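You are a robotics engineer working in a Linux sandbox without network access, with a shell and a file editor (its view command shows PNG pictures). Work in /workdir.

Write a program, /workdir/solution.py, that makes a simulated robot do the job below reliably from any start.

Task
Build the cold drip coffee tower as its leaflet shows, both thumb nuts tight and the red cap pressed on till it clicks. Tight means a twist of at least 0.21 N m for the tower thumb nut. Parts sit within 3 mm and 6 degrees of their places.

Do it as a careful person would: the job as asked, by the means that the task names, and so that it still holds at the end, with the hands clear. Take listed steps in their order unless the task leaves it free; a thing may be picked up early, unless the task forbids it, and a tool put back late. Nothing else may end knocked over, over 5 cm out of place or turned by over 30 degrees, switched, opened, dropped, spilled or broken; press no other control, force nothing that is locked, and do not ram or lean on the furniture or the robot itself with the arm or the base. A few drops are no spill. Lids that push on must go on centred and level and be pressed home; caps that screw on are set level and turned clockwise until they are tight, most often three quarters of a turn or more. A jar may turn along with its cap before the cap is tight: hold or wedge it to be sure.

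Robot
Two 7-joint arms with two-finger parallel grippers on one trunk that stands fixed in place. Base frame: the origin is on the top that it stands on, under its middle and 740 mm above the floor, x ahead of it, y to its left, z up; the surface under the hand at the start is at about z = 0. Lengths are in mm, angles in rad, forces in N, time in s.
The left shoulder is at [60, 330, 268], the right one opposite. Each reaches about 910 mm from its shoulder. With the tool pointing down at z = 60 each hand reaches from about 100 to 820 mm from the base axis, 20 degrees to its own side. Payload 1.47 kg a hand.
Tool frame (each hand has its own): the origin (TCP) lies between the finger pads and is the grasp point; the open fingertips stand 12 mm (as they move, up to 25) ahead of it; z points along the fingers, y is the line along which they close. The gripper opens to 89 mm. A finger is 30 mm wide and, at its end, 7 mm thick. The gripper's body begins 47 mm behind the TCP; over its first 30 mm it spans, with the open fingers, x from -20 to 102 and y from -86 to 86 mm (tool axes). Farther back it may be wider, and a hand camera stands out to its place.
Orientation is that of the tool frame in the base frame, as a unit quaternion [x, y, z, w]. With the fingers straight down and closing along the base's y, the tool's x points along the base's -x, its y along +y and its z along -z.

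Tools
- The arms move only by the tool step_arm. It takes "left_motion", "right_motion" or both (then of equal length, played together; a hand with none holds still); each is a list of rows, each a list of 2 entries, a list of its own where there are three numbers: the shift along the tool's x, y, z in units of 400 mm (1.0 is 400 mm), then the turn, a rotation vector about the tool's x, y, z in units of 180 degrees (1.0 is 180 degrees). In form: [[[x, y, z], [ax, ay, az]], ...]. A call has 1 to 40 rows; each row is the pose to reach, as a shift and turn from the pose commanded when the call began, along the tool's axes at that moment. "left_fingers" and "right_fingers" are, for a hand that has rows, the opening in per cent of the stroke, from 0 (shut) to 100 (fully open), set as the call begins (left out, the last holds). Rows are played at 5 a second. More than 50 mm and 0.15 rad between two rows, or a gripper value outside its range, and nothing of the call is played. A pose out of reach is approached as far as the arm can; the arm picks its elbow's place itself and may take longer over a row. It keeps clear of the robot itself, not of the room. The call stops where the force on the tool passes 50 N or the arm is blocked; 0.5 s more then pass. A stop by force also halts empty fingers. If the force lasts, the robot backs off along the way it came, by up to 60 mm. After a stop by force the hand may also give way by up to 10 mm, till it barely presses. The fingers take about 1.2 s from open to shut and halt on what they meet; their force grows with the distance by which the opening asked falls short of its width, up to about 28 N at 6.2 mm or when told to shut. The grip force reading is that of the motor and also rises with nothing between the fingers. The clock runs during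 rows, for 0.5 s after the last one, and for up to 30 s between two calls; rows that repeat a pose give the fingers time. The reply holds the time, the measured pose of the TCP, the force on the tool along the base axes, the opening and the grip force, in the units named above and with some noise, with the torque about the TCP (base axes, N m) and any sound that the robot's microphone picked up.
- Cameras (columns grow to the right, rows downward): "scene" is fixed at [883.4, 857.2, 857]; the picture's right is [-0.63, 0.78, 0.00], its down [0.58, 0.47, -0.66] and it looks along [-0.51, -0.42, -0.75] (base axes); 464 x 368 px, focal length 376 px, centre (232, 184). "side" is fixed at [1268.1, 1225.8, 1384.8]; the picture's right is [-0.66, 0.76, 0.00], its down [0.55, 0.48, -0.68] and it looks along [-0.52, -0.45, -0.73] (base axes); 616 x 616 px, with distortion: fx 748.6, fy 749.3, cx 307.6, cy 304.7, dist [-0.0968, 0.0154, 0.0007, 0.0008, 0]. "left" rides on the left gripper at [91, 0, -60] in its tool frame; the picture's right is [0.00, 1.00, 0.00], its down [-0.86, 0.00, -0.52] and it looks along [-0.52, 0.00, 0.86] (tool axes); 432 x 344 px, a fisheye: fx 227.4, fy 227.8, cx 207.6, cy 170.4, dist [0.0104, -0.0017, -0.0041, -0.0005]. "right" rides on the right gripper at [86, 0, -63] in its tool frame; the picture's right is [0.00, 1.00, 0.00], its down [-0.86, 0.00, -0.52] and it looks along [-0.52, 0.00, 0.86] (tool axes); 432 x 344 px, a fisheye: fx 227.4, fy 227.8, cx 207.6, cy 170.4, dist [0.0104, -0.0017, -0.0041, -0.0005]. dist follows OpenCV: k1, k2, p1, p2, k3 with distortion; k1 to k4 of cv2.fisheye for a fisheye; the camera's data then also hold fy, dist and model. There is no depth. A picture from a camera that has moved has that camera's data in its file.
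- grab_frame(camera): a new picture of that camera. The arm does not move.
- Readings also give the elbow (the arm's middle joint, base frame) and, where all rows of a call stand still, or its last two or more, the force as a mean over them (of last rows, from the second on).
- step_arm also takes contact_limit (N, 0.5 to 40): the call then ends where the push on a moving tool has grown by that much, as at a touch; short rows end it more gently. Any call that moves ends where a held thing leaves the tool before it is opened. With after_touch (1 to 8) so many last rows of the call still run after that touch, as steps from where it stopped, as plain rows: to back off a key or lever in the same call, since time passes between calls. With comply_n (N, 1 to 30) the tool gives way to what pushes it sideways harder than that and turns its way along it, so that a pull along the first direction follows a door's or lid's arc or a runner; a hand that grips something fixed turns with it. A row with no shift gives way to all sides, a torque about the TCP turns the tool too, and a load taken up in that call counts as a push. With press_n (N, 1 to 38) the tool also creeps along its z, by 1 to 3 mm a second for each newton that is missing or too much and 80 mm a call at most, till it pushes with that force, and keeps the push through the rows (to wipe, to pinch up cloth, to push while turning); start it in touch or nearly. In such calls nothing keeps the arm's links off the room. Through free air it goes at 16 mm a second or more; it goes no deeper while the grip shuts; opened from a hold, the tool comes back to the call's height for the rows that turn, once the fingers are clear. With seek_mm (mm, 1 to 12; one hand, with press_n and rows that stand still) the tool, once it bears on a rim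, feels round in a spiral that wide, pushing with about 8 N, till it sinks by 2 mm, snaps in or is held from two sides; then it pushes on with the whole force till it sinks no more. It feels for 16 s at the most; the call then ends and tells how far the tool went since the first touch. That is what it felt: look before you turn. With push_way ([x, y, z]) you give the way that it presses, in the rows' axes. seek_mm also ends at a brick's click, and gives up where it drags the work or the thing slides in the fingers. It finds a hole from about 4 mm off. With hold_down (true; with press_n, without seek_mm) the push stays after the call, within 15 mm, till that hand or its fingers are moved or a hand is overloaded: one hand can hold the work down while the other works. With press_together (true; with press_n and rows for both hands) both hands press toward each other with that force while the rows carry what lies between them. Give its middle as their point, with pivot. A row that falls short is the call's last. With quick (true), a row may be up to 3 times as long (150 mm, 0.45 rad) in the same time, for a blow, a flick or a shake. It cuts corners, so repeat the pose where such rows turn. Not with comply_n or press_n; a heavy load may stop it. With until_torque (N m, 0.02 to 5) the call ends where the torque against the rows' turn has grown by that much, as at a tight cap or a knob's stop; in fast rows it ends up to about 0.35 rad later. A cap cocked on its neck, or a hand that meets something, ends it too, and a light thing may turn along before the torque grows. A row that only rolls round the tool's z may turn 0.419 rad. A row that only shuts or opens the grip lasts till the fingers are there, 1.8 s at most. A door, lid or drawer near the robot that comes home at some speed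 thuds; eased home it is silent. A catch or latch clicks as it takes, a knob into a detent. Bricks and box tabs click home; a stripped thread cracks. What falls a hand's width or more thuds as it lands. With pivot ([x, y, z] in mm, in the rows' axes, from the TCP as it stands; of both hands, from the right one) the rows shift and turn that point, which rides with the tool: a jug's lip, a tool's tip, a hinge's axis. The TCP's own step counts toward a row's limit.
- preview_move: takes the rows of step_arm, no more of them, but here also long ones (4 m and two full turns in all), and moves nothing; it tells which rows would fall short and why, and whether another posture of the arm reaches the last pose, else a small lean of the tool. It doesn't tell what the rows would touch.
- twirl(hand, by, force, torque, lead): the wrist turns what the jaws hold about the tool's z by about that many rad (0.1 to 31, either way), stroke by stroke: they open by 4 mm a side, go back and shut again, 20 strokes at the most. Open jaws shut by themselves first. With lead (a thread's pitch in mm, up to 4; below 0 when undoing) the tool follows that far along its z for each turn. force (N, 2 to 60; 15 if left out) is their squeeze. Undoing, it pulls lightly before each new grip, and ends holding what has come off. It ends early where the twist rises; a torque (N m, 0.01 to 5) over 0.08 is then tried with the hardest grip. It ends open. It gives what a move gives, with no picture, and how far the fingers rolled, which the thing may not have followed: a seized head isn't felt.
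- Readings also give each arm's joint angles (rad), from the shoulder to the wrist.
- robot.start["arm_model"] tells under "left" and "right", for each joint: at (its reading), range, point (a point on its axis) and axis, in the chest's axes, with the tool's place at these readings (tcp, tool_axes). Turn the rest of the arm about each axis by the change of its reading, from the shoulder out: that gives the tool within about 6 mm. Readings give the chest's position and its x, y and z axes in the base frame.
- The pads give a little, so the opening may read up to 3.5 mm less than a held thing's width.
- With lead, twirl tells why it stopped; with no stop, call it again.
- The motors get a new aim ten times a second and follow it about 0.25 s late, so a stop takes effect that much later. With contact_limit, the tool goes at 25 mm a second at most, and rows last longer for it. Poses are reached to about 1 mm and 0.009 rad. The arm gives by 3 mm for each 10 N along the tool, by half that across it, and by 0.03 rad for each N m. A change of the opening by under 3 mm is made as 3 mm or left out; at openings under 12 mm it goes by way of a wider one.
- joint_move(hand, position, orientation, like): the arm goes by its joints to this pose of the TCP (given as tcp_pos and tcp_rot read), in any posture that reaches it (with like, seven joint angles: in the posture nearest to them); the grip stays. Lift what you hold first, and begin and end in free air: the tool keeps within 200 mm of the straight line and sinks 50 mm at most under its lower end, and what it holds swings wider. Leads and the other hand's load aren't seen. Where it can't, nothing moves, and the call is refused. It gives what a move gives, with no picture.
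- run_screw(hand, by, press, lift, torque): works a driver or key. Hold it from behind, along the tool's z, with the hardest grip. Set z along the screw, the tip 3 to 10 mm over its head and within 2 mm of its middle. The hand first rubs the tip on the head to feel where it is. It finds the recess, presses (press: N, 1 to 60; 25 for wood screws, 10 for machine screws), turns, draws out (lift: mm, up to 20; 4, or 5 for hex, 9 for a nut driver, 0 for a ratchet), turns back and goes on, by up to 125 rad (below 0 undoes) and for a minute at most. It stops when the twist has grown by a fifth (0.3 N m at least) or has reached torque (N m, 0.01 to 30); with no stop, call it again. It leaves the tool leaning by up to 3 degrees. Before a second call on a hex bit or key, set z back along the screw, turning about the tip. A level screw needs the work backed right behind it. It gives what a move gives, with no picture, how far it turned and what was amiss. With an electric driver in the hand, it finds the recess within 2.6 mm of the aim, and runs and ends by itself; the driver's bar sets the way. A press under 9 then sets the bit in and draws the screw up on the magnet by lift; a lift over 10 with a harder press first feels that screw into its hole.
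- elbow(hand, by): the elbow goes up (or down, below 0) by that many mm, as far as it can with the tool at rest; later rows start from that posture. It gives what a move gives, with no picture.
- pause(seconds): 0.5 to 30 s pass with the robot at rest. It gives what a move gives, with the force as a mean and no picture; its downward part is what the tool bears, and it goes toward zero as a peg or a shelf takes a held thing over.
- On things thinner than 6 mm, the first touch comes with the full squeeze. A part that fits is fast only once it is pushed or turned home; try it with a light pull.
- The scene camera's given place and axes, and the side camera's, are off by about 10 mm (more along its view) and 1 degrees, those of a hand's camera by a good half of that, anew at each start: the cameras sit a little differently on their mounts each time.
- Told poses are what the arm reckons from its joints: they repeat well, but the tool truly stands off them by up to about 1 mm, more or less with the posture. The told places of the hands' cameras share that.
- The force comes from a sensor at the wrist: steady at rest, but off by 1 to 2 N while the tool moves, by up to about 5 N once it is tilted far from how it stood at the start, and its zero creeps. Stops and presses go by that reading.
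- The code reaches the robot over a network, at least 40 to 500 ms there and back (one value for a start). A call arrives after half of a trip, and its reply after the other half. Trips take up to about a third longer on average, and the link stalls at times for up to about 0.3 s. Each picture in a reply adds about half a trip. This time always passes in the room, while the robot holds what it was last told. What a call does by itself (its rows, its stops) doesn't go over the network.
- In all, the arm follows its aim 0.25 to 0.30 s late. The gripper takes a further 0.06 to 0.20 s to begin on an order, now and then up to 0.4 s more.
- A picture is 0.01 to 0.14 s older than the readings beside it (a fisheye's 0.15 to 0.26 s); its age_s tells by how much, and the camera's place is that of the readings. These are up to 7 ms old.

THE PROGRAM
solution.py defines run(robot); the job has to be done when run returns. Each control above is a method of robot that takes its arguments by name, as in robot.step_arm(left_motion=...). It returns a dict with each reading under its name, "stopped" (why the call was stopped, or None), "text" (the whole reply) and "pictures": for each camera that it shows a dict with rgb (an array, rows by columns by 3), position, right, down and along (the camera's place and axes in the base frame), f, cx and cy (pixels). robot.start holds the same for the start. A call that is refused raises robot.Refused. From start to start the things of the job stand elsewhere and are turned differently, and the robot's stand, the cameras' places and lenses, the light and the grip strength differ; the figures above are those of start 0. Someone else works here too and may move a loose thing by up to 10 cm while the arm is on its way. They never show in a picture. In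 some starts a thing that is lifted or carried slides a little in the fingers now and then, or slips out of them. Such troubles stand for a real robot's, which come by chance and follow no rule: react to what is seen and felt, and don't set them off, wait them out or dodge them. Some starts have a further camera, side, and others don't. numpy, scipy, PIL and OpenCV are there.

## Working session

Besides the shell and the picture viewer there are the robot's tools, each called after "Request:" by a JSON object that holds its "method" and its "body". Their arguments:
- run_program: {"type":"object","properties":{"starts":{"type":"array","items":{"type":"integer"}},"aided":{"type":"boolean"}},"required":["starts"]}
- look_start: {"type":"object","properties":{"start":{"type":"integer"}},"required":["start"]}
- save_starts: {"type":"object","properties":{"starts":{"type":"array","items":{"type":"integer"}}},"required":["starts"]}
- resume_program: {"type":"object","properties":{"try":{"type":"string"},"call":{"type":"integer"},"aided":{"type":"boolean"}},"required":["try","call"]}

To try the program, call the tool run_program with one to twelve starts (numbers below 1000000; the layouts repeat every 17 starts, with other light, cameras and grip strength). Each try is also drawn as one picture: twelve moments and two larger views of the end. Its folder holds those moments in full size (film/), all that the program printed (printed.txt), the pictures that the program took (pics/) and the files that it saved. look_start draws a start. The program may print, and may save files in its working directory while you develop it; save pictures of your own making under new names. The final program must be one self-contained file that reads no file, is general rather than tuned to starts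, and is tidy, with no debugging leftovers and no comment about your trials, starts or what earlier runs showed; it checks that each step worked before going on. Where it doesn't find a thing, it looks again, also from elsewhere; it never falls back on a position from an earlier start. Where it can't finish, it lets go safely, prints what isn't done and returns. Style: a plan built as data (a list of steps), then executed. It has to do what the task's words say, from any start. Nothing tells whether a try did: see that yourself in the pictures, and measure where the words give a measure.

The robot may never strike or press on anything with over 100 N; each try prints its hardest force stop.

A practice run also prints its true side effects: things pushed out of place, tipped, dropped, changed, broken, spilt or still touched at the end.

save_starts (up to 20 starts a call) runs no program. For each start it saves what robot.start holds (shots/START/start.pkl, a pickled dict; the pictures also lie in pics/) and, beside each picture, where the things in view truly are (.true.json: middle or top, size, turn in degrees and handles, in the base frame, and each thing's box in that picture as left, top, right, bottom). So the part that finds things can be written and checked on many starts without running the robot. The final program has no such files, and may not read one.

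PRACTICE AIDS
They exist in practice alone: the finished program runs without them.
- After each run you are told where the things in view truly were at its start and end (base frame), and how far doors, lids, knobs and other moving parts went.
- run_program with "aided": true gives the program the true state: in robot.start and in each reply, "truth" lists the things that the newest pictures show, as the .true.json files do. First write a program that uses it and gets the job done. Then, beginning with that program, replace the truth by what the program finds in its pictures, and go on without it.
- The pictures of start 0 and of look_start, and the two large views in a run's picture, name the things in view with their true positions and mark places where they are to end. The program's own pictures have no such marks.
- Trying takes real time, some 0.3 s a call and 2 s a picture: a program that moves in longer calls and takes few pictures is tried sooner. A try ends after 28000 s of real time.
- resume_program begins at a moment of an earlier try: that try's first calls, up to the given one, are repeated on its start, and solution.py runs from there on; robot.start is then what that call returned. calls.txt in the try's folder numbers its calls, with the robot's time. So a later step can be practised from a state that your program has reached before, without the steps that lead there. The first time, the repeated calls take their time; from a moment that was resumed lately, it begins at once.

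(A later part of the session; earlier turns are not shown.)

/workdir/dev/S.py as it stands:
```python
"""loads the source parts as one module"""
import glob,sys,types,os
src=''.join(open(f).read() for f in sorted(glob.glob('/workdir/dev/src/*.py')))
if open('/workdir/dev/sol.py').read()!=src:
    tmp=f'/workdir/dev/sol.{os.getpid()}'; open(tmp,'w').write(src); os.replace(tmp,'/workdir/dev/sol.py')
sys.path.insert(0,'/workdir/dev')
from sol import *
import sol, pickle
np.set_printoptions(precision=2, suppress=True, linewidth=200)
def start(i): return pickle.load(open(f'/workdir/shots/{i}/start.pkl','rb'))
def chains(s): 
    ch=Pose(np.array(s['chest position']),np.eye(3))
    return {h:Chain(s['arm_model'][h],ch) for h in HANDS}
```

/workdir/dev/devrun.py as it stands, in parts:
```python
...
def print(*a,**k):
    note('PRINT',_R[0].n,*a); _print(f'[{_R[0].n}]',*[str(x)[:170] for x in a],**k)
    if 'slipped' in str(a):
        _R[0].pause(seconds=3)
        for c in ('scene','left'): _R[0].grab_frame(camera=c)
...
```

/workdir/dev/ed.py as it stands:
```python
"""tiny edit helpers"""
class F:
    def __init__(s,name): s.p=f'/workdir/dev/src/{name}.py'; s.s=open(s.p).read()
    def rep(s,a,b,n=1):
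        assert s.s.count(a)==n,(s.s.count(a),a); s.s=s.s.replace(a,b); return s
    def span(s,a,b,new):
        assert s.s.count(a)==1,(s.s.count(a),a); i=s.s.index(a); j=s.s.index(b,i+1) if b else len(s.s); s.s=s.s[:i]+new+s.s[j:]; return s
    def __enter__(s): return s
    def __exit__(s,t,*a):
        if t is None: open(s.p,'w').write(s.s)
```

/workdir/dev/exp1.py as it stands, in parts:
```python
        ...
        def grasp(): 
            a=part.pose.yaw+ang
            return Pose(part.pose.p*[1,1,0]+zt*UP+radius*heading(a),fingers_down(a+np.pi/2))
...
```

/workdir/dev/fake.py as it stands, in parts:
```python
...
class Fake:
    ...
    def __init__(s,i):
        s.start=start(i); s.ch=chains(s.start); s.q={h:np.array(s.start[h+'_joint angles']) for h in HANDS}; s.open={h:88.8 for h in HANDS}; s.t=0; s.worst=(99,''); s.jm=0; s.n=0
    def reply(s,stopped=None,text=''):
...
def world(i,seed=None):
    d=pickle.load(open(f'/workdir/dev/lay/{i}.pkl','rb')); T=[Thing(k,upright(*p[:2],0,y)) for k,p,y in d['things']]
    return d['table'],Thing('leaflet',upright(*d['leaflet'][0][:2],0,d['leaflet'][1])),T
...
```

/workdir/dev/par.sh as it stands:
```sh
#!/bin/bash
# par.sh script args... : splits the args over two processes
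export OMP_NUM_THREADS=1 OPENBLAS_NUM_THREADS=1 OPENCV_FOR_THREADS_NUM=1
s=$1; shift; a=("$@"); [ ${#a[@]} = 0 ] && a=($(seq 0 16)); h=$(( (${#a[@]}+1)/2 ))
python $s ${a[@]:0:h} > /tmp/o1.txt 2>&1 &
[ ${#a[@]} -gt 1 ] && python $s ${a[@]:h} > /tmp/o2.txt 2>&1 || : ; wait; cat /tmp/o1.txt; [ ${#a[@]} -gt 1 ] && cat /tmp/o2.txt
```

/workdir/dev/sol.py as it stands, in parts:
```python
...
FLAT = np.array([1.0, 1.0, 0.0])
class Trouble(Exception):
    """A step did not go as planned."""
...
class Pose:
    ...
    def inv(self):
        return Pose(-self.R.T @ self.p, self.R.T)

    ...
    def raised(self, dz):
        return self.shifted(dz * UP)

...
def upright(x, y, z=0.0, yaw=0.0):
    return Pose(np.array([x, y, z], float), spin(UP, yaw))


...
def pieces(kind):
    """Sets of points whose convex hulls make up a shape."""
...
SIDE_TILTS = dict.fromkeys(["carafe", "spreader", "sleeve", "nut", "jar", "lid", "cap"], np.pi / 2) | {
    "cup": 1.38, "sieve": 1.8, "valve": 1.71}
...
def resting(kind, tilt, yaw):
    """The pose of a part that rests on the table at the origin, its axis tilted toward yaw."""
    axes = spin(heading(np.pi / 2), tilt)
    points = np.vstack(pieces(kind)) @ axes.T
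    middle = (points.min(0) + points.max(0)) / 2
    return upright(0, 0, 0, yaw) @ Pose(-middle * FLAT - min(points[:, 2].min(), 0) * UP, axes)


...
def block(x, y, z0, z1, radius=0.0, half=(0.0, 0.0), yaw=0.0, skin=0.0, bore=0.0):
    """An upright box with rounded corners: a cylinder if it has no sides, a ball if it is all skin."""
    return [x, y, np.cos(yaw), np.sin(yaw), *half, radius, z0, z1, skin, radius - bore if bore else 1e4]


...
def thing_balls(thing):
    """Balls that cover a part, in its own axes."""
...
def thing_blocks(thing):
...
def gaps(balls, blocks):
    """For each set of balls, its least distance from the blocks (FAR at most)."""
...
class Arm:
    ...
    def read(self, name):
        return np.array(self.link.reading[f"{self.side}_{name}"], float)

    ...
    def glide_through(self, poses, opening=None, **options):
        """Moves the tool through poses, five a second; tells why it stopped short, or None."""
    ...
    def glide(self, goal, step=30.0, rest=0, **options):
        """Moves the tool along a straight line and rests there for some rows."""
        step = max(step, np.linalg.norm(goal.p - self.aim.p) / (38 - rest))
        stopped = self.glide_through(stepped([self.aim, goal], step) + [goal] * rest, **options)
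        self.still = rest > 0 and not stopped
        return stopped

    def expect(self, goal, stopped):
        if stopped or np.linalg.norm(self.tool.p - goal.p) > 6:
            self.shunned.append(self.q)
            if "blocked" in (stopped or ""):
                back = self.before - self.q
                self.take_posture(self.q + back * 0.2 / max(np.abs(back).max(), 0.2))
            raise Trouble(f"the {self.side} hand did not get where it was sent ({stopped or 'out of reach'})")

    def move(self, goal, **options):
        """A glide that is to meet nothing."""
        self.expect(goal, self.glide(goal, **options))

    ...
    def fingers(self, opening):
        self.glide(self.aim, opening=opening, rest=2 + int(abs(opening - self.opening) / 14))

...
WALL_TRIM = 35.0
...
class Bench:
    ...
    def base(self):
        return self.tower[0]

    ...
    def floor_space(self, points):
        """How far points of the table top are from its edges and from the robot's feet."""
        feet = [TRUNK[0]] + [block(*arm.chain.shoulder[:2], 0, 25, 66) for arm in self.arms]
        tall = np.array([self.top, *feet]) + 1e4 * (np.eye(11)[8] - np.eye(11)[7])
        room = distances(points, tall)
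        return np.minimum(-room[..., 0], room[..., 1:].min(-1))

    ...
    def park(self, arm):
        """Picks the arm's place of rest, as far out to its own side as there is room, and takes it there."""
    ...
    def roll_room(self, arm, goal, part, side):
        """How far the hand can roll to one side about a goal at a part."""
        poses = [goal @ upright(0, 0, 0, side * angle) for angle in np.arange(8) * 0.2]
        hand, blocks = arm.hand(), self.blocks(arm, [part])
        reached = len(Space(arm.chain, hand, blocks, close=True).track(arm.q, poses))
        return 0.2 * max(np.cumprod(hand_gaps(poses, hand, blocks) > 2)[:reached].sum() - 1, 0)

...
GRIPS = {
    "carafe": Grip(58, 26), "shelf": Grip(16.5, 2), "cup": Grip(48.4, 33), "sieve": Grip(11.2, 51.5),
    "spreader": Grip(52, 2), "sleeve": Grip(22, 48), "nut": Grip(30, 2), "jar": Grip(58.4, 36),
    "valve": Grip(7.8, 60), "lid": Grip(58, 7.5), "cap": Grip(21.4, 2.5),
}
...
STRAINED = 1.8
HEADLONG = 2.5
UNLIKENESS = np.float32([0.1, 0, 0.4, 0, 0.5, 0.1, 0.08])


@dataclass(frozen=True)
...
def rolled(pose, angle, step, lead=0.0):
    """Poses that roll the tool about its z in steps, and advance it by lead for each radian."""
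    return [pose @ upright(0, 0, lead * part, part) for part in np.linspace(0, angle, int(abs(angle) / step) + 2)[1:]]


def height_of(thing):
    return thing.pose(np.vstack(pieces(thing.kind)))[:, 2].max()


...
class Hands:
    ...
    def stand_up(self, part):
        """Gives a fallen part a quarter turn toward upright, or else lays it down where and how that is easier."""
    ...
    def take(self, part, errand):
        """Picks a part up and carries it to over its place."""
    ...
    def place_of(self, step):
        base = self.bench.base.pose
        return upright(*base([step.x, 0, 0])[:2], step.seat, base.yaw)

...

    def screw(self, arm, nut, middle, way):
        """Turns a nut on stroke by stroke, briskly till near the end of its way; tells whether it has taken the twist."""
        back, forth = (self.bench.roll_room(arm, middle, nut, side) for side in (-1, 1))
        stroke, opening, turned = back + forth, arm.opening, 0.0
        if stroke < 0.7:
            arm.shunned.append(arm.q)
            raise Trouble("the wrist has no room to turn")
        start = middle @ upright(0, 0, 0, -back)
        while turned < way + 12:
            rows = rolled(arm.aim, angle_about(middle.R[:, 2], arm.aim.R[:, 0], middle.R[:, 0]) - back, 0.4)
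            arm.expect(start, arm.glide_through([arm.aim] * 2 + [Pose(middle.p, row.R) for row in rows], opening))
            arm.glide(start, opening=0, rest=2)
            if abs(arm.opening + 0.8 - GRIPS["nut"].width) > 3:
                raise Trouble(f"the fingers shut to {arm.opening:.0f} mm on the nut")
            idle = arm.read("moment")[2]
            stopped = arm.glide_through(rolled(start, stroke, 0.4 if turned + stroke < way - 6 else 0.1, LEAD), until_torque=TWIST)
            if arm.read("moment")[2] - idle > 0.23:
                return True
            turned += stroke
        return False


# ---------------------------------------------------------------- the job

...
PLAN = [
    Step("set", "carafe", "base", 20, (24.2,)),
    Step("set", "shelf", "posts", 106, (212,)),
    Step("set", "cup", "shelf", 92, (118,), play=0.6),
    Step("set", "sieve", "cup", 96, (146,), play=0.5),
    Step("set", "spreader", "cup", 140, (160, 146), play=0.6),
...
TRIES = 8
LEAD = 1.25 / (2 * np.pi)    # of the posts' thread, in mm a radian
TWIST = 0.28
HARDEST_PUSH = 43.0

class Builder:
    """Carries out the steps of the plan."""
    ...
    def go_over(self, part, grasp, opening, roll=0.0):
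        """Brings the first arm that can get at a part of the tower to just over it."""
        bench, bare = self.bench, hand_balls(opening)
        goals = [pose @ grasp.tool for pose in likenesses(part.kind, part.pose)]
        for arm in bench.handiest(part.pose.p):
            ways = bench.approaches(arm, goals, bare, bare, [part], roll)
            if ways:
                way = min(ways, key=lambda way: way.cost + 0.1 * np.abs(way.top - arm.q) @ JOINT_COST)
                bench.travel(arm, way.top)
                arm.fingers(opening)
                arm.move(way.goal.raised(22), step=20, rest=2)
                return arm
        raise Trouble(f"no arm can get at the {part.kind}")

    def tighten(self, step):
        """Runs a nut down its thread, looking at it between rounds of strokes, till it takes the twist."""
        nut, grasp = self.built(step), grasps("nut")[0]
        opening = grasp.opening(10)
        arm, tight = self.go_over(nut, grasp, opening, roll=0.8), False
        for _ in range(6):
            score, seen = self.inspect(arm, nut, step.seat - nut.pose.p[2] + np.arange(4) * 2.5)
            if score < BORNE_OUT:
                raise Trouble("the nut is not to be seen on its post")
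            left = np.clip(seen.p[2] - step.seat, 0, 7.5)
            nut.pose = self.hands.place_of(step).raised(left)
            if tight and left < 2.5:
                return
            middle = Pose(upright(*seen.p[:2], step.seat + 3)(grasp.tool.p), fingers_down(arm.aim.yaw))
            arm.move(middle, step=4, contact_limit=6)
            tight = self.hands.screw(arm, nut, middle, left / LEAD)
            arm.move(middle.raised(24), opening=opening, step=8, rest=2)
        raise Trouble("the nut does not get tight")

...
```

Request:
{"method": "run_program", "body": {"starts": [153], "aided": true}}

```text
start 153: the program ran to its end; ended at 555 s after 283 calls; force stops 0; side effects: none; picture: runs/025_start153/film.png
truly, at the start (base frame, mm): drip tower base middle [332.0, 394.0, 106.0], turned 113.0 degrees; amber carafe middle [526.0, 121.0, 33.0], turned -77.0 degrees; tower shelf middle [122.0, 128.0, 6.0], turned -68.0 degrees; white filter cup middle [356.0, 179.0, 27.0], turned -52.0 degrees; stemmed sieve middle [410.0, 70.0, 32.0], turned 134.0 degrees; black drip spreader middle [474.0, -14.0, 8.0], turned 166.0 degrees; brass post sleeve middle [485.0, 339.0, 33.0], turned -158.0 degrees; brass post sleeve middle [469.0, 421.0, 33.0], turned 81.0 degrees; tower shelf middle [307.0, 728.0, 6.0], turned -123.0 degrees; clear water jar middle [475.0, 244.0, 34.0], turned 179.0 degrees; drip valve middle [487.0, 467.0, 44.0], turned 81.0 degrees; wooden jar lid middle [425.0, 577.0, 8.0], turned -65.0 degrees; tower thumb nut middle [207.0, 318.0, 8.0], turned 106.0 degrees; tower thumb nut middle [554.0, 407.0, 8.0], turned 29.0 degrees; red valve cap middle [453.0, 715.0, 8.0], turned 127.0 degrees; cold drip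 tower leaflet middle [14.0, 685.0, 133.0], turned 80.0 degrees
truly, at the end (base frame, mm): drip tower base middle [331.0, 393.0, 106.0], turned 113.0 degrees; amber carafe middle [526.0, 121.0, 33.0], turned -77.0 degrees; tower shelf middle [331.0, 393.0, 190.0], turned -68.0 degrees; white filter cup middle [356.0, 179.0, 27.0], turned -52.0 degrees; stemmed sieve middle [410.0, 70.0, 32.0], turned 134.0 degrees; black drip spreader middle [474.0, -14.0, 8.0], turned 166.0 degrees; brass post sleeve middle [304.0, 457.0, 151.0], turned -122.0 degrees; brass post sleeve middle [359.0, 328.0, 151.0], turned 74.0 degrees; tower shelf middle [331.0, 393.0, 112.0], turned -68.0 degrees; clear water jar middle [475.0, 244.0, 34.0], turned 179.0 degrees; drip valve middle [487.0, 467.0, 44.0], turned 81.0 degrees; wooden jar lid middle [425.0, 577.0, 8.0], turned -65.0 degrees; tower thumb nut middle [358.0, 328.0, 203.0], turned 91.0 degrees; tower thumb nut middle [554.0, 407.0, 8.0], turned 29.0 degrees; red valve cap middle [453.0, 715.0, 8.0], turned 127.0 degrees
[164] room 1.4000000000000001 1.4000000000000001 way 37.69911184307752
[167] 0.0 29.6 0.02 [-0.02 -0.03  0.05] [-2.5  2.5  0.1] None [ 0.3  -0.62 -0.26  2.58 -0.16  1.17 -2.43]
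[170] 2.8 28.9 0.02 [-0.01 -0.04  0.05] [-0.8  1.  -0.1] None [ 0.31 -0.62 -0.27  2.58 -0.17  1.17 -2.42]
[173] 5.6 29.6 0.02 [0.01 0.01 0.05] [-2.4  1.2  0.9] None [ 0.3  -0.62 -0.26  2.58 -0.16  1.17 -2.43]
[176] 8.4 29.6 0.02 [ 0.03 -0.11  0.  ] [-0.4  0.7 -0.5] None [ 0.31 -0.62 -0.27  2.58 -0.17  1.17 -2.42]
[179] 11.2 28.9 0.01 [-0.03 -0.06  0.04] [-0.5  0.  -0.3] None [ 0.3  -0.62 -0.26  2.58 -0.16  1.17 -2.43]
[182] 14.0 29.6 0.02 [ 0.01 -0.02  0.01] [-0.3 -0.2 -0.5] None [ 0.3  -0.62 -0.26  2.58 -0.16  1.16 -2.43]
[185] 16.8 29.6 0.02 [ 0.02 -0.02  0.03] [-0.3 -0.2 -0.7] None [ 0.31 -0.62 -0.26  2.58 -0.17  1.17 -2.42]
[188] 19.6 29.2 0.01 [-0.03 -0.07  0.04] [-0.7 -0.1  0.1] None [ 0.3  -0.62 -0.26  2.58 -0.16  1.17 -2.43]
[191] 22.4 30.0 0.02 [0.02 0.   0.05] [-0.6 -0.2 -0.1] None [ 0.3  -0.62 -0.25  2.58 -0.16  1.17 -2.43]
[194] 25.2 29.6 0.03 [ 0.04 -0.08 -0.01] [-0.2 -0.4 -0.5] None [ 0.31 -0.62 -0.27  2.58 -0.17  1.17 -2.43]
[197] 28.0 29.2 0.0 [-0.03 -0.08  0.01] [-0.2 -0.3 -0.3] None [ 0.3  -0.62 -0.26  2.58 -0.16  1.17 -2.43]
[200] 30.8 30.0 0.02 [-0.03 -0.11  0.01] [-0.5 -0.4 -0.3] None [ 0.3  -0.62 -0.26  2.58 -0.16  1.17 -2.44]
[249] 33.6 0.020000000000000004
[265]    14 [-0.02 -0.06  0.06] [-0.7 -0.1  0.1] 0.829
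[266]    15 [-0.03 -0.03  0.06] [-0.4  0.1 -0.1] 0.889
[267]    16 [ 0.   -0.04  0.07] [-0.5  0.2 -0.3] 0.948
[268]    17 [-0.01 -0.05  0.06] [-0.4  0.1  0. ] 1.008
[269]    18 [-0.01 -0.02  0.11] [-0.3 -0.6  0. ] 1.069
[270]    19 [-0.03 -0.03  0.12] [-0.4  0.3 -0.1] 1.125
[271]    20 [-0.05 -0.01  0.12] [-0.2 -0.1 -0.1] 1.181
[272]    21 [0.   0.02 0.16] [ 0.1  0.  -0.1] 1.245
[273]    22 [ 0.   -0.01  0.19] [-0.2 -0.4  0. ] 1.298
[274]    23 [ 0.06 -0.04  0.22] [-0.5 -0.6  0. ] 1.356
[275]    24 [0.02 0.05 0.29] [ 0.1 -0.1  0. ] 1.416
[276]    25 [ 0.   -0.03  0.33] [-0.4 -0.2 -0.1] 1.478
[277]    26 [ 0.   -0.01  0.38] [-0.1 -0.2 -0.2] 1.535
[277] 36.4 [0.01 0.04 0.03 0.04 0.02 0.04 0.04 0.03 0.03 0.04 0.03 0.04 0.02 0.05 0.05 0.06 0.05 0.1  0.11 0.11 0.15 0.18 0.21 0.28 0.32 0.37]
[283] The tower is built.
```

```bash
cd /workdir/dev; python - <<'E'
from ed import F
with F('70_build') as f:
    f.span('    def screw(',None,'''    def screw(self, arm, nut, middle, way):
        """Turns a nut on stroke by stroke, briskly till near the end of its way; tells whether it has taken the twist."""
        back, forth = (self.bench.roll_room(arm, middle, nut, side) for side in (-1, 1))
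        stroke, opening, start = back + forth, arm.opening, middle @ upright(0, 0, 0, -back)
        if stroke < 0.7:
            arm.shunned.append(arm.q)
            raise Trouble("the wrist has no room to turn")
        for turned in np.arange(0, way + 12, stroke):
            arm.expect(start, arm.glide_through([arm.aim] * 2 + rolled(arm.aim, -roll_of(start, arm.aim), 0.4), opening))
            arm.glide(start, opening=0, rest=2)
            if abs(arm.opening + 0.8 - GRIPS["nut"].width) > 3:
                raise Trouble(f"the fingers shut to {arm.opening:.0f} mm on the nut")
            idle = arm.read("moment")[2]
            arm.glide_through(rolled(start, stroke, 0.4 if turned + stroke < way - 5 else 0.15, LEAD), until_torque=0.12)
            for pose in rolled(arm.aim, max(stroke - roll_of(start, arm.aim), 0), 0.06)[:10]:
                if arm.read("moment")[2] - idle > TWIST:
                    return True
                if roll_of(start, pose) < stroke - 0.02:
                    arm.glide_through([pose])
        return False


''')
    f.rep('''def height_of(''','''def roll_of(start, pose):
    return (start.inv() @ pose).yaw


def height_of(''')
    f.rep("HEADLONG = 2.5\n","HEADLONG = 2.5\nLEAD = 1.25 / (2 * np.pi)    # of the posts' thread, in mm a radian\nTWIST = 0.28\n")
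with F('80_plan') as f:
    f.rep("LEAD = 1.25 / (2 * np.pi)    # of the posts' thread, in mm a radian\nTWIST = 0.28\n","")
    f.rep("            arm.move(middle.raised(24), opening=opening, step=8, rest=2)\n","            arm.fingers(opening)\n            arm.move(middle.raised(24), step=8, rest=2)\n")
E
cat > fake2.py <<'E'
"""feasibility of standing fallen parts up"""
from fake import *
def setup(i):
    F=Fake(i); b=Builder(F); B=b.bench; (cx,cy,w,h,a),leaf,T=world(i)
    B.top=block(cx,cy,0,0,half=(w,h),yaw=a); B.room=[block(*upright(cx,cy,0,a)([0,h+1000-WALL_TRIM,0])[:2],0,2000,half=(3000,1000),yaw=a)]; B.furniture=[leaf]
    B.tower=[t for t in T if t.kind=='base']; B.loose=[t for t in T if t.kind!='base']; B.missing=[]
    for arm in B.arms[::-1]: B.park(arm)
    H=b.hands; b.scout.measure=lambda *a:None; H.confirm=lambda *a:None; H.sight_load=lambda *a:1
    for arm in B.arms: arm.look=lambda:None
    return F,b,B,H
def trial(seed):
    R=np.random.default_rng(seed); F,b,B,H=setup(seed%17); kinds=['sieve','valve','sleeve','cup','cap','jar','carafe','sleeve','valve','-nut','-lid','-spreader','-cap']
    kind=kinds[seed%13]; inv=kind[0]=='-'; kind=kind.strip('-')
    for st in PLAN:
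        if st.kind==kind: break
        if st.action=='set':
            p=[p for p in B.loose if p.kind==st.kind][0]; B.loose.remove(p); p.pose=H.place_of(st); B.tower.append(p)
    t=[p for p in B.loose if p.kind==kind][0]; old=t.pose
    for _ in range(300):
        t.pose=upright(*(old.p[:2]+R.uniform()*(B.base.pose.p-old.p)[:2]+R.normal(size=2)*50))@resting(kind,np.pi if inv else SIDE_TILTS[kind],R.uniform(-3.2,3.2)); bl=thing_balls(t); P=np.column_stack([t.pose(bl[:,:3]),bl[:,3]])
        if gaps([P],[x for u in B.things if u is not t for x in thing_blocks(u)])[0]>8 and (B.floor_space(P[:,:3]*FLAT)-P[:,3]).min()>10: break
    notes=[f'{seed} {kind} {t.pose.p[:2].round()} gap {gaps([P],[x for u in B.things if u is not t for x in thing_blocks(u)])[0]:.0f}']; take=H.take; t0=time.time(); got=[]
    def tk(part,e):
        F.width=e.grasp.width; got.append(e); j=F.jm; take(part,e)
        notes.append(f"{e.arm.side[0]} {np.degrees(np.arcsin((e.origin@e.grasp.tool).R[2,0])):.0f}>{np.degrees(np.arcsin((e.place@e.grasp.tool).R[2,0])):.0f} tilt{np.degrees(e.place.tilt):.0f} lift{e.place(np.vstack(pieces(kind)))[:,2].min():.0f} jm{F.jm-j}")
    H.take=tk; b.scout.forget=lambda p:None
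    try:
        for _ in range(4):
            H.stand_up(t); e=got[-1]; t.pose=e.place.raised(-e.place(np.vstack(pieces(kind)))[:,2].min())
            if t.pose.tilt<.1: break
    except Trouble as e: notes.append(f'[[{e}]]')
    print(*notes,f'cpu {time.time()-t0:.0f}',sep=' | ',flush=True)
if __name__=='__main__':
    for a in sys.argv[1:]: trial(int(a))
E
time ./par.sh fake2.py $(seq 0 51)
```

```text
Traceback (most recent call last):
  File "/workdir/dev/fake2.py", line 34, in <module>
    for a in sys.argv[1:]: trial(int(a))
                           ~~~~~^^^^^^^^
  File "/workdir/dev/fake2.py", line 29, in trial
    H.stand_up(t); e=got[-1]; t.pose=e.place.raised(-e.place(np.vstack(pieces(kind)))[:,2].min())
    ~~~~~~~~~~^^^
  File "/workdir/dev/sol.py", line 1802, in stand_up
    self.take(part, errand)
    ~~~~~~~~~^^^^^^^^^^^^^^
  File "/workdir/dev/fake2.py", line 24, in tk
    F.width=e.grasp.width; got.append(e); j=F.jm; take(part,e)
                                                  ~~~~^^^^^^^^
  File "/workdir/dev/sol.py", line 1812, in take
    arm.fingers(grasp.opening(ROOM_TO_TAKE))
    ~~~~~~~~~~~^^^^^^^^^^^^^^^^^^^^^^^^^^^^^
  File "/workdir/dev/sol.py", line 1150, in fingers
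    self.glide(self.aim, opening=opening, rest=2 + int(abs(opening - self.opening) / 14))
    ~~~~~~~~~~^^^^^^^^^^^^^^^^^^^^^^^^^^^^^^^^^^^^^^^^^^^^^^^^^^^^^^^^^^^^^^^^^^^^^^^^^^^
  File "/workdir/dev/sol.py", line 1127, in glide
    stopped = self.glide_through(stepped([self.aim, goal], step) + [goal] * rest, **options)
  File "/workdir/dev/sol.py", line 1119, in glide_through
    stopped = self.order("step_arm", poses[-1], **options)
  File "/workdir/dev/sol.py", line 1100, in order
    reply = self.link.call(control, **arguments)
  File "/workdir/dev/sol.py", line 1034, in call
    reply = getattr(self.robot, control)(**arguments)
  File "/workdir/dev/fake.py", line 24, in step_arm
    r=s.reply(); r['heard']='snap'*(s.open[h]==0); r[h+'_moment']=np.array([0,0,.3*(s.tight and 'until_torque' in k)]); return r
                                                                                    ^^^^^^^
AttributeError: 'Fake' object has no attribute 'tight'
Traceback (most recent call last):
  File "/workdir/dev/fake2.py", line 34, in <module>
    for a in sys.argv[1:]: trial(int(a))
                           ~~~~~^^^^^^^^
  File "/workdir/dev/fake2.py", line 29, in trial
    H.stand_up(t); e=got[-1]; t.pose=e.place.raised(-e.place(np.vstack(pieces(kind)))[:,2].min())
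    ~~~~~~~~~~^^^
  File "/workdir/dev/sol.py", line 1802, in stand_up
    self.take(part, errand)
    ~~~~~~~~~^^^^^^^^^^^^^^
  File "/workdir/dev/fake2.py", line 24, in tk
    F.width=e.grasp.width; got.append(e); j=F.jm; take(part,e)
                                                  ~~~~^^^^^^^^
  File "/workdir/dev/sol.py", line 1812, in take
    arm.fingers(grasp.opening(ROOM_TO_TAKE))
    ~~~~~~~~~~~^^^^^^^^^^^^^^^^^^^^^^^^^^^^^
  File "/workdir/dev/sol.py", line 1150, in fingers
    self.glide(self.aim, opening=opening, rest=2 + int(abs(opening - self.opening) / 14))
    ~~~~~~~~~~^^^^^^^^^^^^^^^^^^^^^^^^^^^^^^^^^^^^^^^^^^^^^^^^^^^^^^^^^^^^^^^^^^^^^^^^^^^
  File "/workdir/dev/sol.py", line 1127, in glide
    stopped = self.glide_through(stepped([self.aim, goal], step) + [goal] * rest, **options)
  File "/workdir/dev/sol.py", line 1119, in glide_through
    stopped = self.order("step_arm", poses[-1], **options)
  File "/workdir/dev/sol.py", line 1100, in order
    reply = self.link.call(control, **arguments)
  File "/workdir/dev/sol.py", line 1034, in call
    reply = getattr(self.robot, control)(**arguments)
  File "/workdir/dev/fake.py", line 24, in step_arm
    r=s.reply(); r['heard']='snap'*(s.open[h]==0); r[h+'_moment']=np.array([0,0,.3*(s.tight and 'until_torque' in k)]); return r
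                                                                                    ^^^^^^^
AttributeError: 'Fake' object has no attribute 'tight'
real	0m1.790s
user	0m3.062s
sys	0m0.266s
```

```bash
cd /workdir/dev; sed -i "s/s.jm=0; s.n=0/s.jm=0; s.n=0; s.tight=False/" fake.py; time ./par.sh fake2.py $(seq 0 51) 2>&1 | cut -c1-200 | tail -54
```

```text
0 sieve [334. 214.] gap 46 | l 0>0 tilt103 lift0 jm5 | r 57>-46 tilt0 lift-0 jm7 | cpu 7
1 valve [431. 396.] gap 16 | l -0>-0 tilt98 lift-0 jm6 | l -34>64 tilt0 lift0 jm10 | cpu 4
2 sleeve [231. 240.] gap 9 | l 57>-33 tilt0 lift1 jm9 | cpu 6
3 cup [122. -92.] gap 42 | l -20>-20 tilt79 lift0 jm4 | l 46>-33 tilt0 lift1 jm12 | cpu 6
4 cap [261. 392.] gap 25 | [[no arm can stand the cap up]] | cpu 0
5 jar [195.  32.] gap 19 | r 0>0 tilt90 lift0 jm4 | r 46>-44 tilt0 lift0 jm12 | cpu 7
6 carafe [385. 174.] gap 32 | l 46>-44 tilt0 lift0 jm4 | cpu 10
7 sleeve [428. 245.] gap 12 | l 46>-44 tilt0 lift1 jm11 | cpu 2
8 valve [311. 517.] gap 60 | l 57>-41 tilt0 lift0 jm11 | cpu 2
9 nut [289. 301.] gap 31 | l 57>-33 tilt90 lift4 jm3 | l 57>-33 tilt0 lift0 jm9 | cpu 9
10 lid [210. 257.] gap 60 | l 57>-33 tilt90 lift-0 jm4 | l -34>56 tilt0 lift3 jm4 | cpu 14
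11 spreader [252.  -8.] gap 60 | l 57>-33 tilt90 lift0 jm4 | r -34>56 tilt0 lift4 jm9 | cpu 6
12 cap [405. 449.] gap 60 | l 57>-33 tilt90 lift8 jm5 | l 57>-33 tilt0 lift3 jm11 | cpu 6
13 sieve [394.  80.] gap 60 | l 57>-46 tilt0 lift0 jm17 | cpu 3
14 valve [280. 533.] gap 60 | l 0>0 tilt98 lift-0 jm2 | l -34>64 tilt0 lift0 jm3 | cpu 3
15 sleeve [402. 344.] gap 17 | l 46>-44 tilt0 lift1 jm5 | cpu 1
16 cup [348. 206.] gap 9 | l 46>-33 tilt0 lift1 jm13 | cpu 2
17 cap [427. 598.] gap 60 | l 57>-33 tilt0 lift3 jm3 | cpu 2
18 jar [530. 325.] gap 32 | l 57>-33 tilt0 lift0 jm5 | cpu 4
19 carafe [480. 369.] gap 42 | [[there is no free way for the carafe]] | cpu 8
20 sleeve [347.  78.] gap 17 | l 0>0 tilt90 lift0 jm3 | l 46>-44 tilt0 lift1 jm14 | cpu 5
21 valve [256. 434.] gap 53 | l -0>-0 tilt98 lift0 jm9 | l -34>64 tilt0 lift0 jm5 | cpu 5
22 nut [ 252. -210.] gap 60 | l 57>-33 tilt90 lift4 jm4 | l -34>56 tilt0 lift4 jm5 | cpu 7
23 lid [341. 484.] gap 13 | l 57>-33 tilt90 lift0 jm12 | l -0>0 tilt90 lift-0 jm4 | l -46>44 tilt0 lift1 jm11 | cpu 7
24 spreader [346. 227.] gap 60 | l 57>-33 tilt90 lift0 jm15 | l 57>-33 tilt0 lift0 jm4 | cpu 7
25 cap [437. 355.] gap 38 | l 57>-33 tilt90 lift8 jm7 | l -34>56 tilt0 lift9 jm6 | cpu 7
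26 sieve [330. 310.] gap 21 | l 57>-46 tilt0 lift0 jm4 | cpu 3
27 valve [ 314. -139.] gap 26 | r 0>0 tilt98 lift-0 jm3 | r -34>64 tilt0 lift0 jm18 | cpu 4
28 sleeve [490. 217.] gap 20 | r -34>56 tilt0 lift1 jm5 | cpu 4
29 cup [176.  25.] gap 22 | r 46>-33 tilt0 lift0 jm13 | cpu 3
30 cap [464. 545.] gap 60 | l -34>56 tilt0 lift9 jm2 | cpu 1
31 jar [440. 196.] gap 13 | l -0>-0 tilt90 lift0 jm3 | r -34>56 tilt0 lift0 jm8 | cpu 5
32 carafe [468. 353.] gap 20 | l 46>-44 tilt0 lift0 jm4 | cpu 2
33 sleeve [381. 234.] gap 44 | l 46>-44 tilt0 lift1 jm3 | cpu 2
34 valve [399. 465.] gap 23 | l 57>-41 tilt0 lift0 jm4 | cpu 1
35 nut [265. 345.] gap 13 | [[there is no free path for the left arm]] | cpu 9
36 lid [453. 681.] gap 42 | l 57>-33 tilt90 lift0 jm5 | l -46>44 tilt0 lift1 jm6 | cpu 5
37 spreader [289. 153.] gap 42 | r 57>-33 tilt90 lift-0 jm5 | l 57>-33 tilt0 lift0 jm7 | cpu 5
38 cap [271. 423.] gap 50 | l 57>-33 tilt90 lift8 jm14 | l 57>-33 tilt0 lift3 jm12 | cpu 6
39 sieve [379.  12.] gap 17 | l 0>0 tilt103 lift0 jm4 | l -34>69 tilt0 lift-0 jm4 | cpu 3
40 valve [256. 513.] gap 50 | l 57>-41 tilt0 lift0 jm4 | cpu 2
41 sleeve [352.  98.] gap 24 | l 46>-44 tilt0 lift1 jm3 | cpu 1
42 cup [328. 105.] gap 32 | l 0>0 tilt79 lift0 jm3 | l 46>-33 tilt0 lift1 jm13 | cpu 4
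43 cap [410. 528.] gap 54 | l 57>-33 tilt0 lift3 jm8 | cpu 2
44 jar [323. 170.] gap 60 | l 0>0 tilt90 lift0 jm3 | l -46>44 tilt0 lift0 jm4 | cpu 6
45 carafe [319. 197.] gap 18 | l 0>0 tilt90 lift0 jm3 | l 46>-44 tilt0 lift0 jm11 | cpu 11
46 sleeve [148. 115.] gap 33 | r 46>-44 tilt0 lift1 jm6 | cpu 4
47 valve [456. 481.] gap 60 | l 57>-41 tilt0 lift0 jm4 | cpu 1
48 nut [304. 130.] gap 60 | r 57>-33 tilt90 lift4 jm5 | r 57>-33 tilt0 lift0 jm5 | cpu 8
49 lid [489. 528.] gap 60 | l 57>-33 tilt90 lift0 jm5 | l -46>44 tilt0 lift1 jm6 | cpu 5
50 spreader [313. 174.] gap 9 | l 57>-33 tilt90 lift0 jm3 | l 57>-33 tilt0 lift0 jm11 | cpu 9
51 cap [343. 564.] gap 46 | l 57>-33 tilt90 lift8 jm4 | l -34>56 tilt0 lift9 jm4 | cpu 6
real	2m26.090s
user	4m14.815s
sys	0m4.461s
```

```bash
cd /workdir; ls; wc -l dev/src/*.py; cat dev/mk.py; cat dev/devrun.py
```

```text
dev
pics
runs
shots
solution.py
start0
v
   119 dev/src/00_head.py
   163 dev/src/10_kin.py
   176 dev/src/20_shapes.py
   231 dev/src/30_see.py
   183 dev/src/35_find.py
   151 dev/src/40_space.py
   152 dev/src/50_arm.py
   222 dev/src/55_bench.py
   189 dev/src/60_scout.py
   398 dev/src/70_build.py
   193 dev/src/80_plan.py
  2177 total
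"""solution.py = src parts + dev additions"""
import sys,glob
src=''.join(open(f).read() for f in sorted(glob.glob('/workdir/dev/src/*.py')))
for f in sys.argv[1:]: src+='\n\n'+(f if '=' in f else open('/workdir/dev/'+f).read())
open('/workdir/solution.py','w').write(src)
compile(src,'s','exec')
np.set_printoptions(precision=1, suppress=True, linewidth=200)
_run=run; _carry=Builder.carry_out; STOP=None; SKIP=set(); _R=[None]; _B=[None]
def note(*a): open('notes.txt','a').write(' '.join(map(str,a))+'\n')
_KEY={'base':'base','carafe':'carafe','shelf':'shelf','cup':'cup','sieve':'sieve','spreader':'spreader','sleeve':'sleeve','nut':'nut','jar':'water jar','valve':'drip valve','lid':'lid','cap':'cap'}
def true_of(kind,p):
    for n,k,r in _R[0].log[::-1]:
        if n=='grab_frame':
            T=[t for t in r.get('truth',[]) if t['name'].endswith(_KEY[kind])]
            if not T: return '(no truth)'
            t=min(T,key=lambda t:np.linalg.norm(np.r_[t['centre'][:2],t['foot_top_z'][0]]-p)); return f"err {p-np.r_[t['centre'][:2],t['foot_top_z'][0]]} true z {t['foot_top_z'][0]} tilt {t['tilt']}"
def _dump(tag,**k):
    B=_B[0].bench; P=lambda p:None if p is None else (p.p,p.R)
    with open('looks.pkl','ab') as f: pickle.dump(dict(tag=tag,n=_R[0].n,tower=[(t.kind,P(t.pose)) for t in B.tower],loose=[(t.kind,P(t.pose)) for t in B.loose],furniture=[(t.kind,P(t.pose)) for t in B.furniture],top=B.top,room=B.room,missing=list(B.missing),arms=[dict(mount=P(a.mount.pose),paint=a.mount.paint,hold=P(a.hold),load=a.load and B.loose.index(a.load) if a.load in B.loose else None,rest=a.rest) for a in B.arms],**k),f)
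def _wrap(cls,name,say):
    f=getattr(cls,name)
    def g(self,*a,**k):
        if name in('inspect','sight_load','confirm','sight'): _dump(name)
        r=f(self,*a,**k); note('  ',_R[0].n,name,*say(self,r,*a)); return r
    setattr(cls,name,g)
_wrap(Builder,'inspect',lambda s,r,arm,part,*a:(part.kind,round(float(r[0]),2),'seen-thought',r[1].p-part.pose.p,true_of(part.kind,r[1].p)))
_wrap(Hands,'sight_load',lambda s,r,arm,*a:(round(float(r),2),'hold',arm.hold.p,'tilt',round(np.degrees(arm.load.pose.tilt),1),true_of(arm.load.kind,arm.load.pose.p)))
_wrap(Hands,'confirm',lambda s,r,arm,part:(arm.side,true_of(part.kind,part.pose.p)))
_wrap(Hands,'sight',lambda s,r,arm,step:('place-base',r.p-s.place_of(step).p,'base',true_of('base',s.bench.base.pose.p)))
_wrap(Hands,'lower',lambda s,r,arm,*a:(round(float(r),1),'F',arm.read('contact_force')))
_wrap(Hands,'carry',lambda s,r,arm,*a:(arm.side,np.round(arm.q,1)))
def _co(self,step):
    R=self.bench.link.robot; _B[0]=self
    if STOP and str(step).startswith(STOP): raise Trouble('dev stop')
    note(f'== {R.n} {self.bench.link.reading["time_s"]:.0f}s {step}'); _dump('step',step=str(step))
    if step.kind in SKIP: return
    try: return _carry(self,step)
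    except Trouble as e:
        print('GAVE UP',step,e)
        raise
        SKIP.update({'cup':['sieve','spreader'],'jar':['valve','lid','cap'],'valve':['cap'],'cap':['cap']}.get(step.kind,[]))
        if step.kind=='nut' and step.action=='set': SKIP.add('nut')
        self.empty_hands()
Builder.carry_out=_co
_print=print
def print(*a,**k):
    note('PRINT',_R[0].n,*a); _print(f'[{_R[0].n}]',*[str(x)[:170] for x in a],**k)
    if 'slipped' in str(a):
        _R[0].pause(seconds=3)
        for c in ('scene','left'): _R[0].grab_frame(camera=c)
def run(robot):
    _R[0]=Rec(robot)
    _run(_R[0])
```

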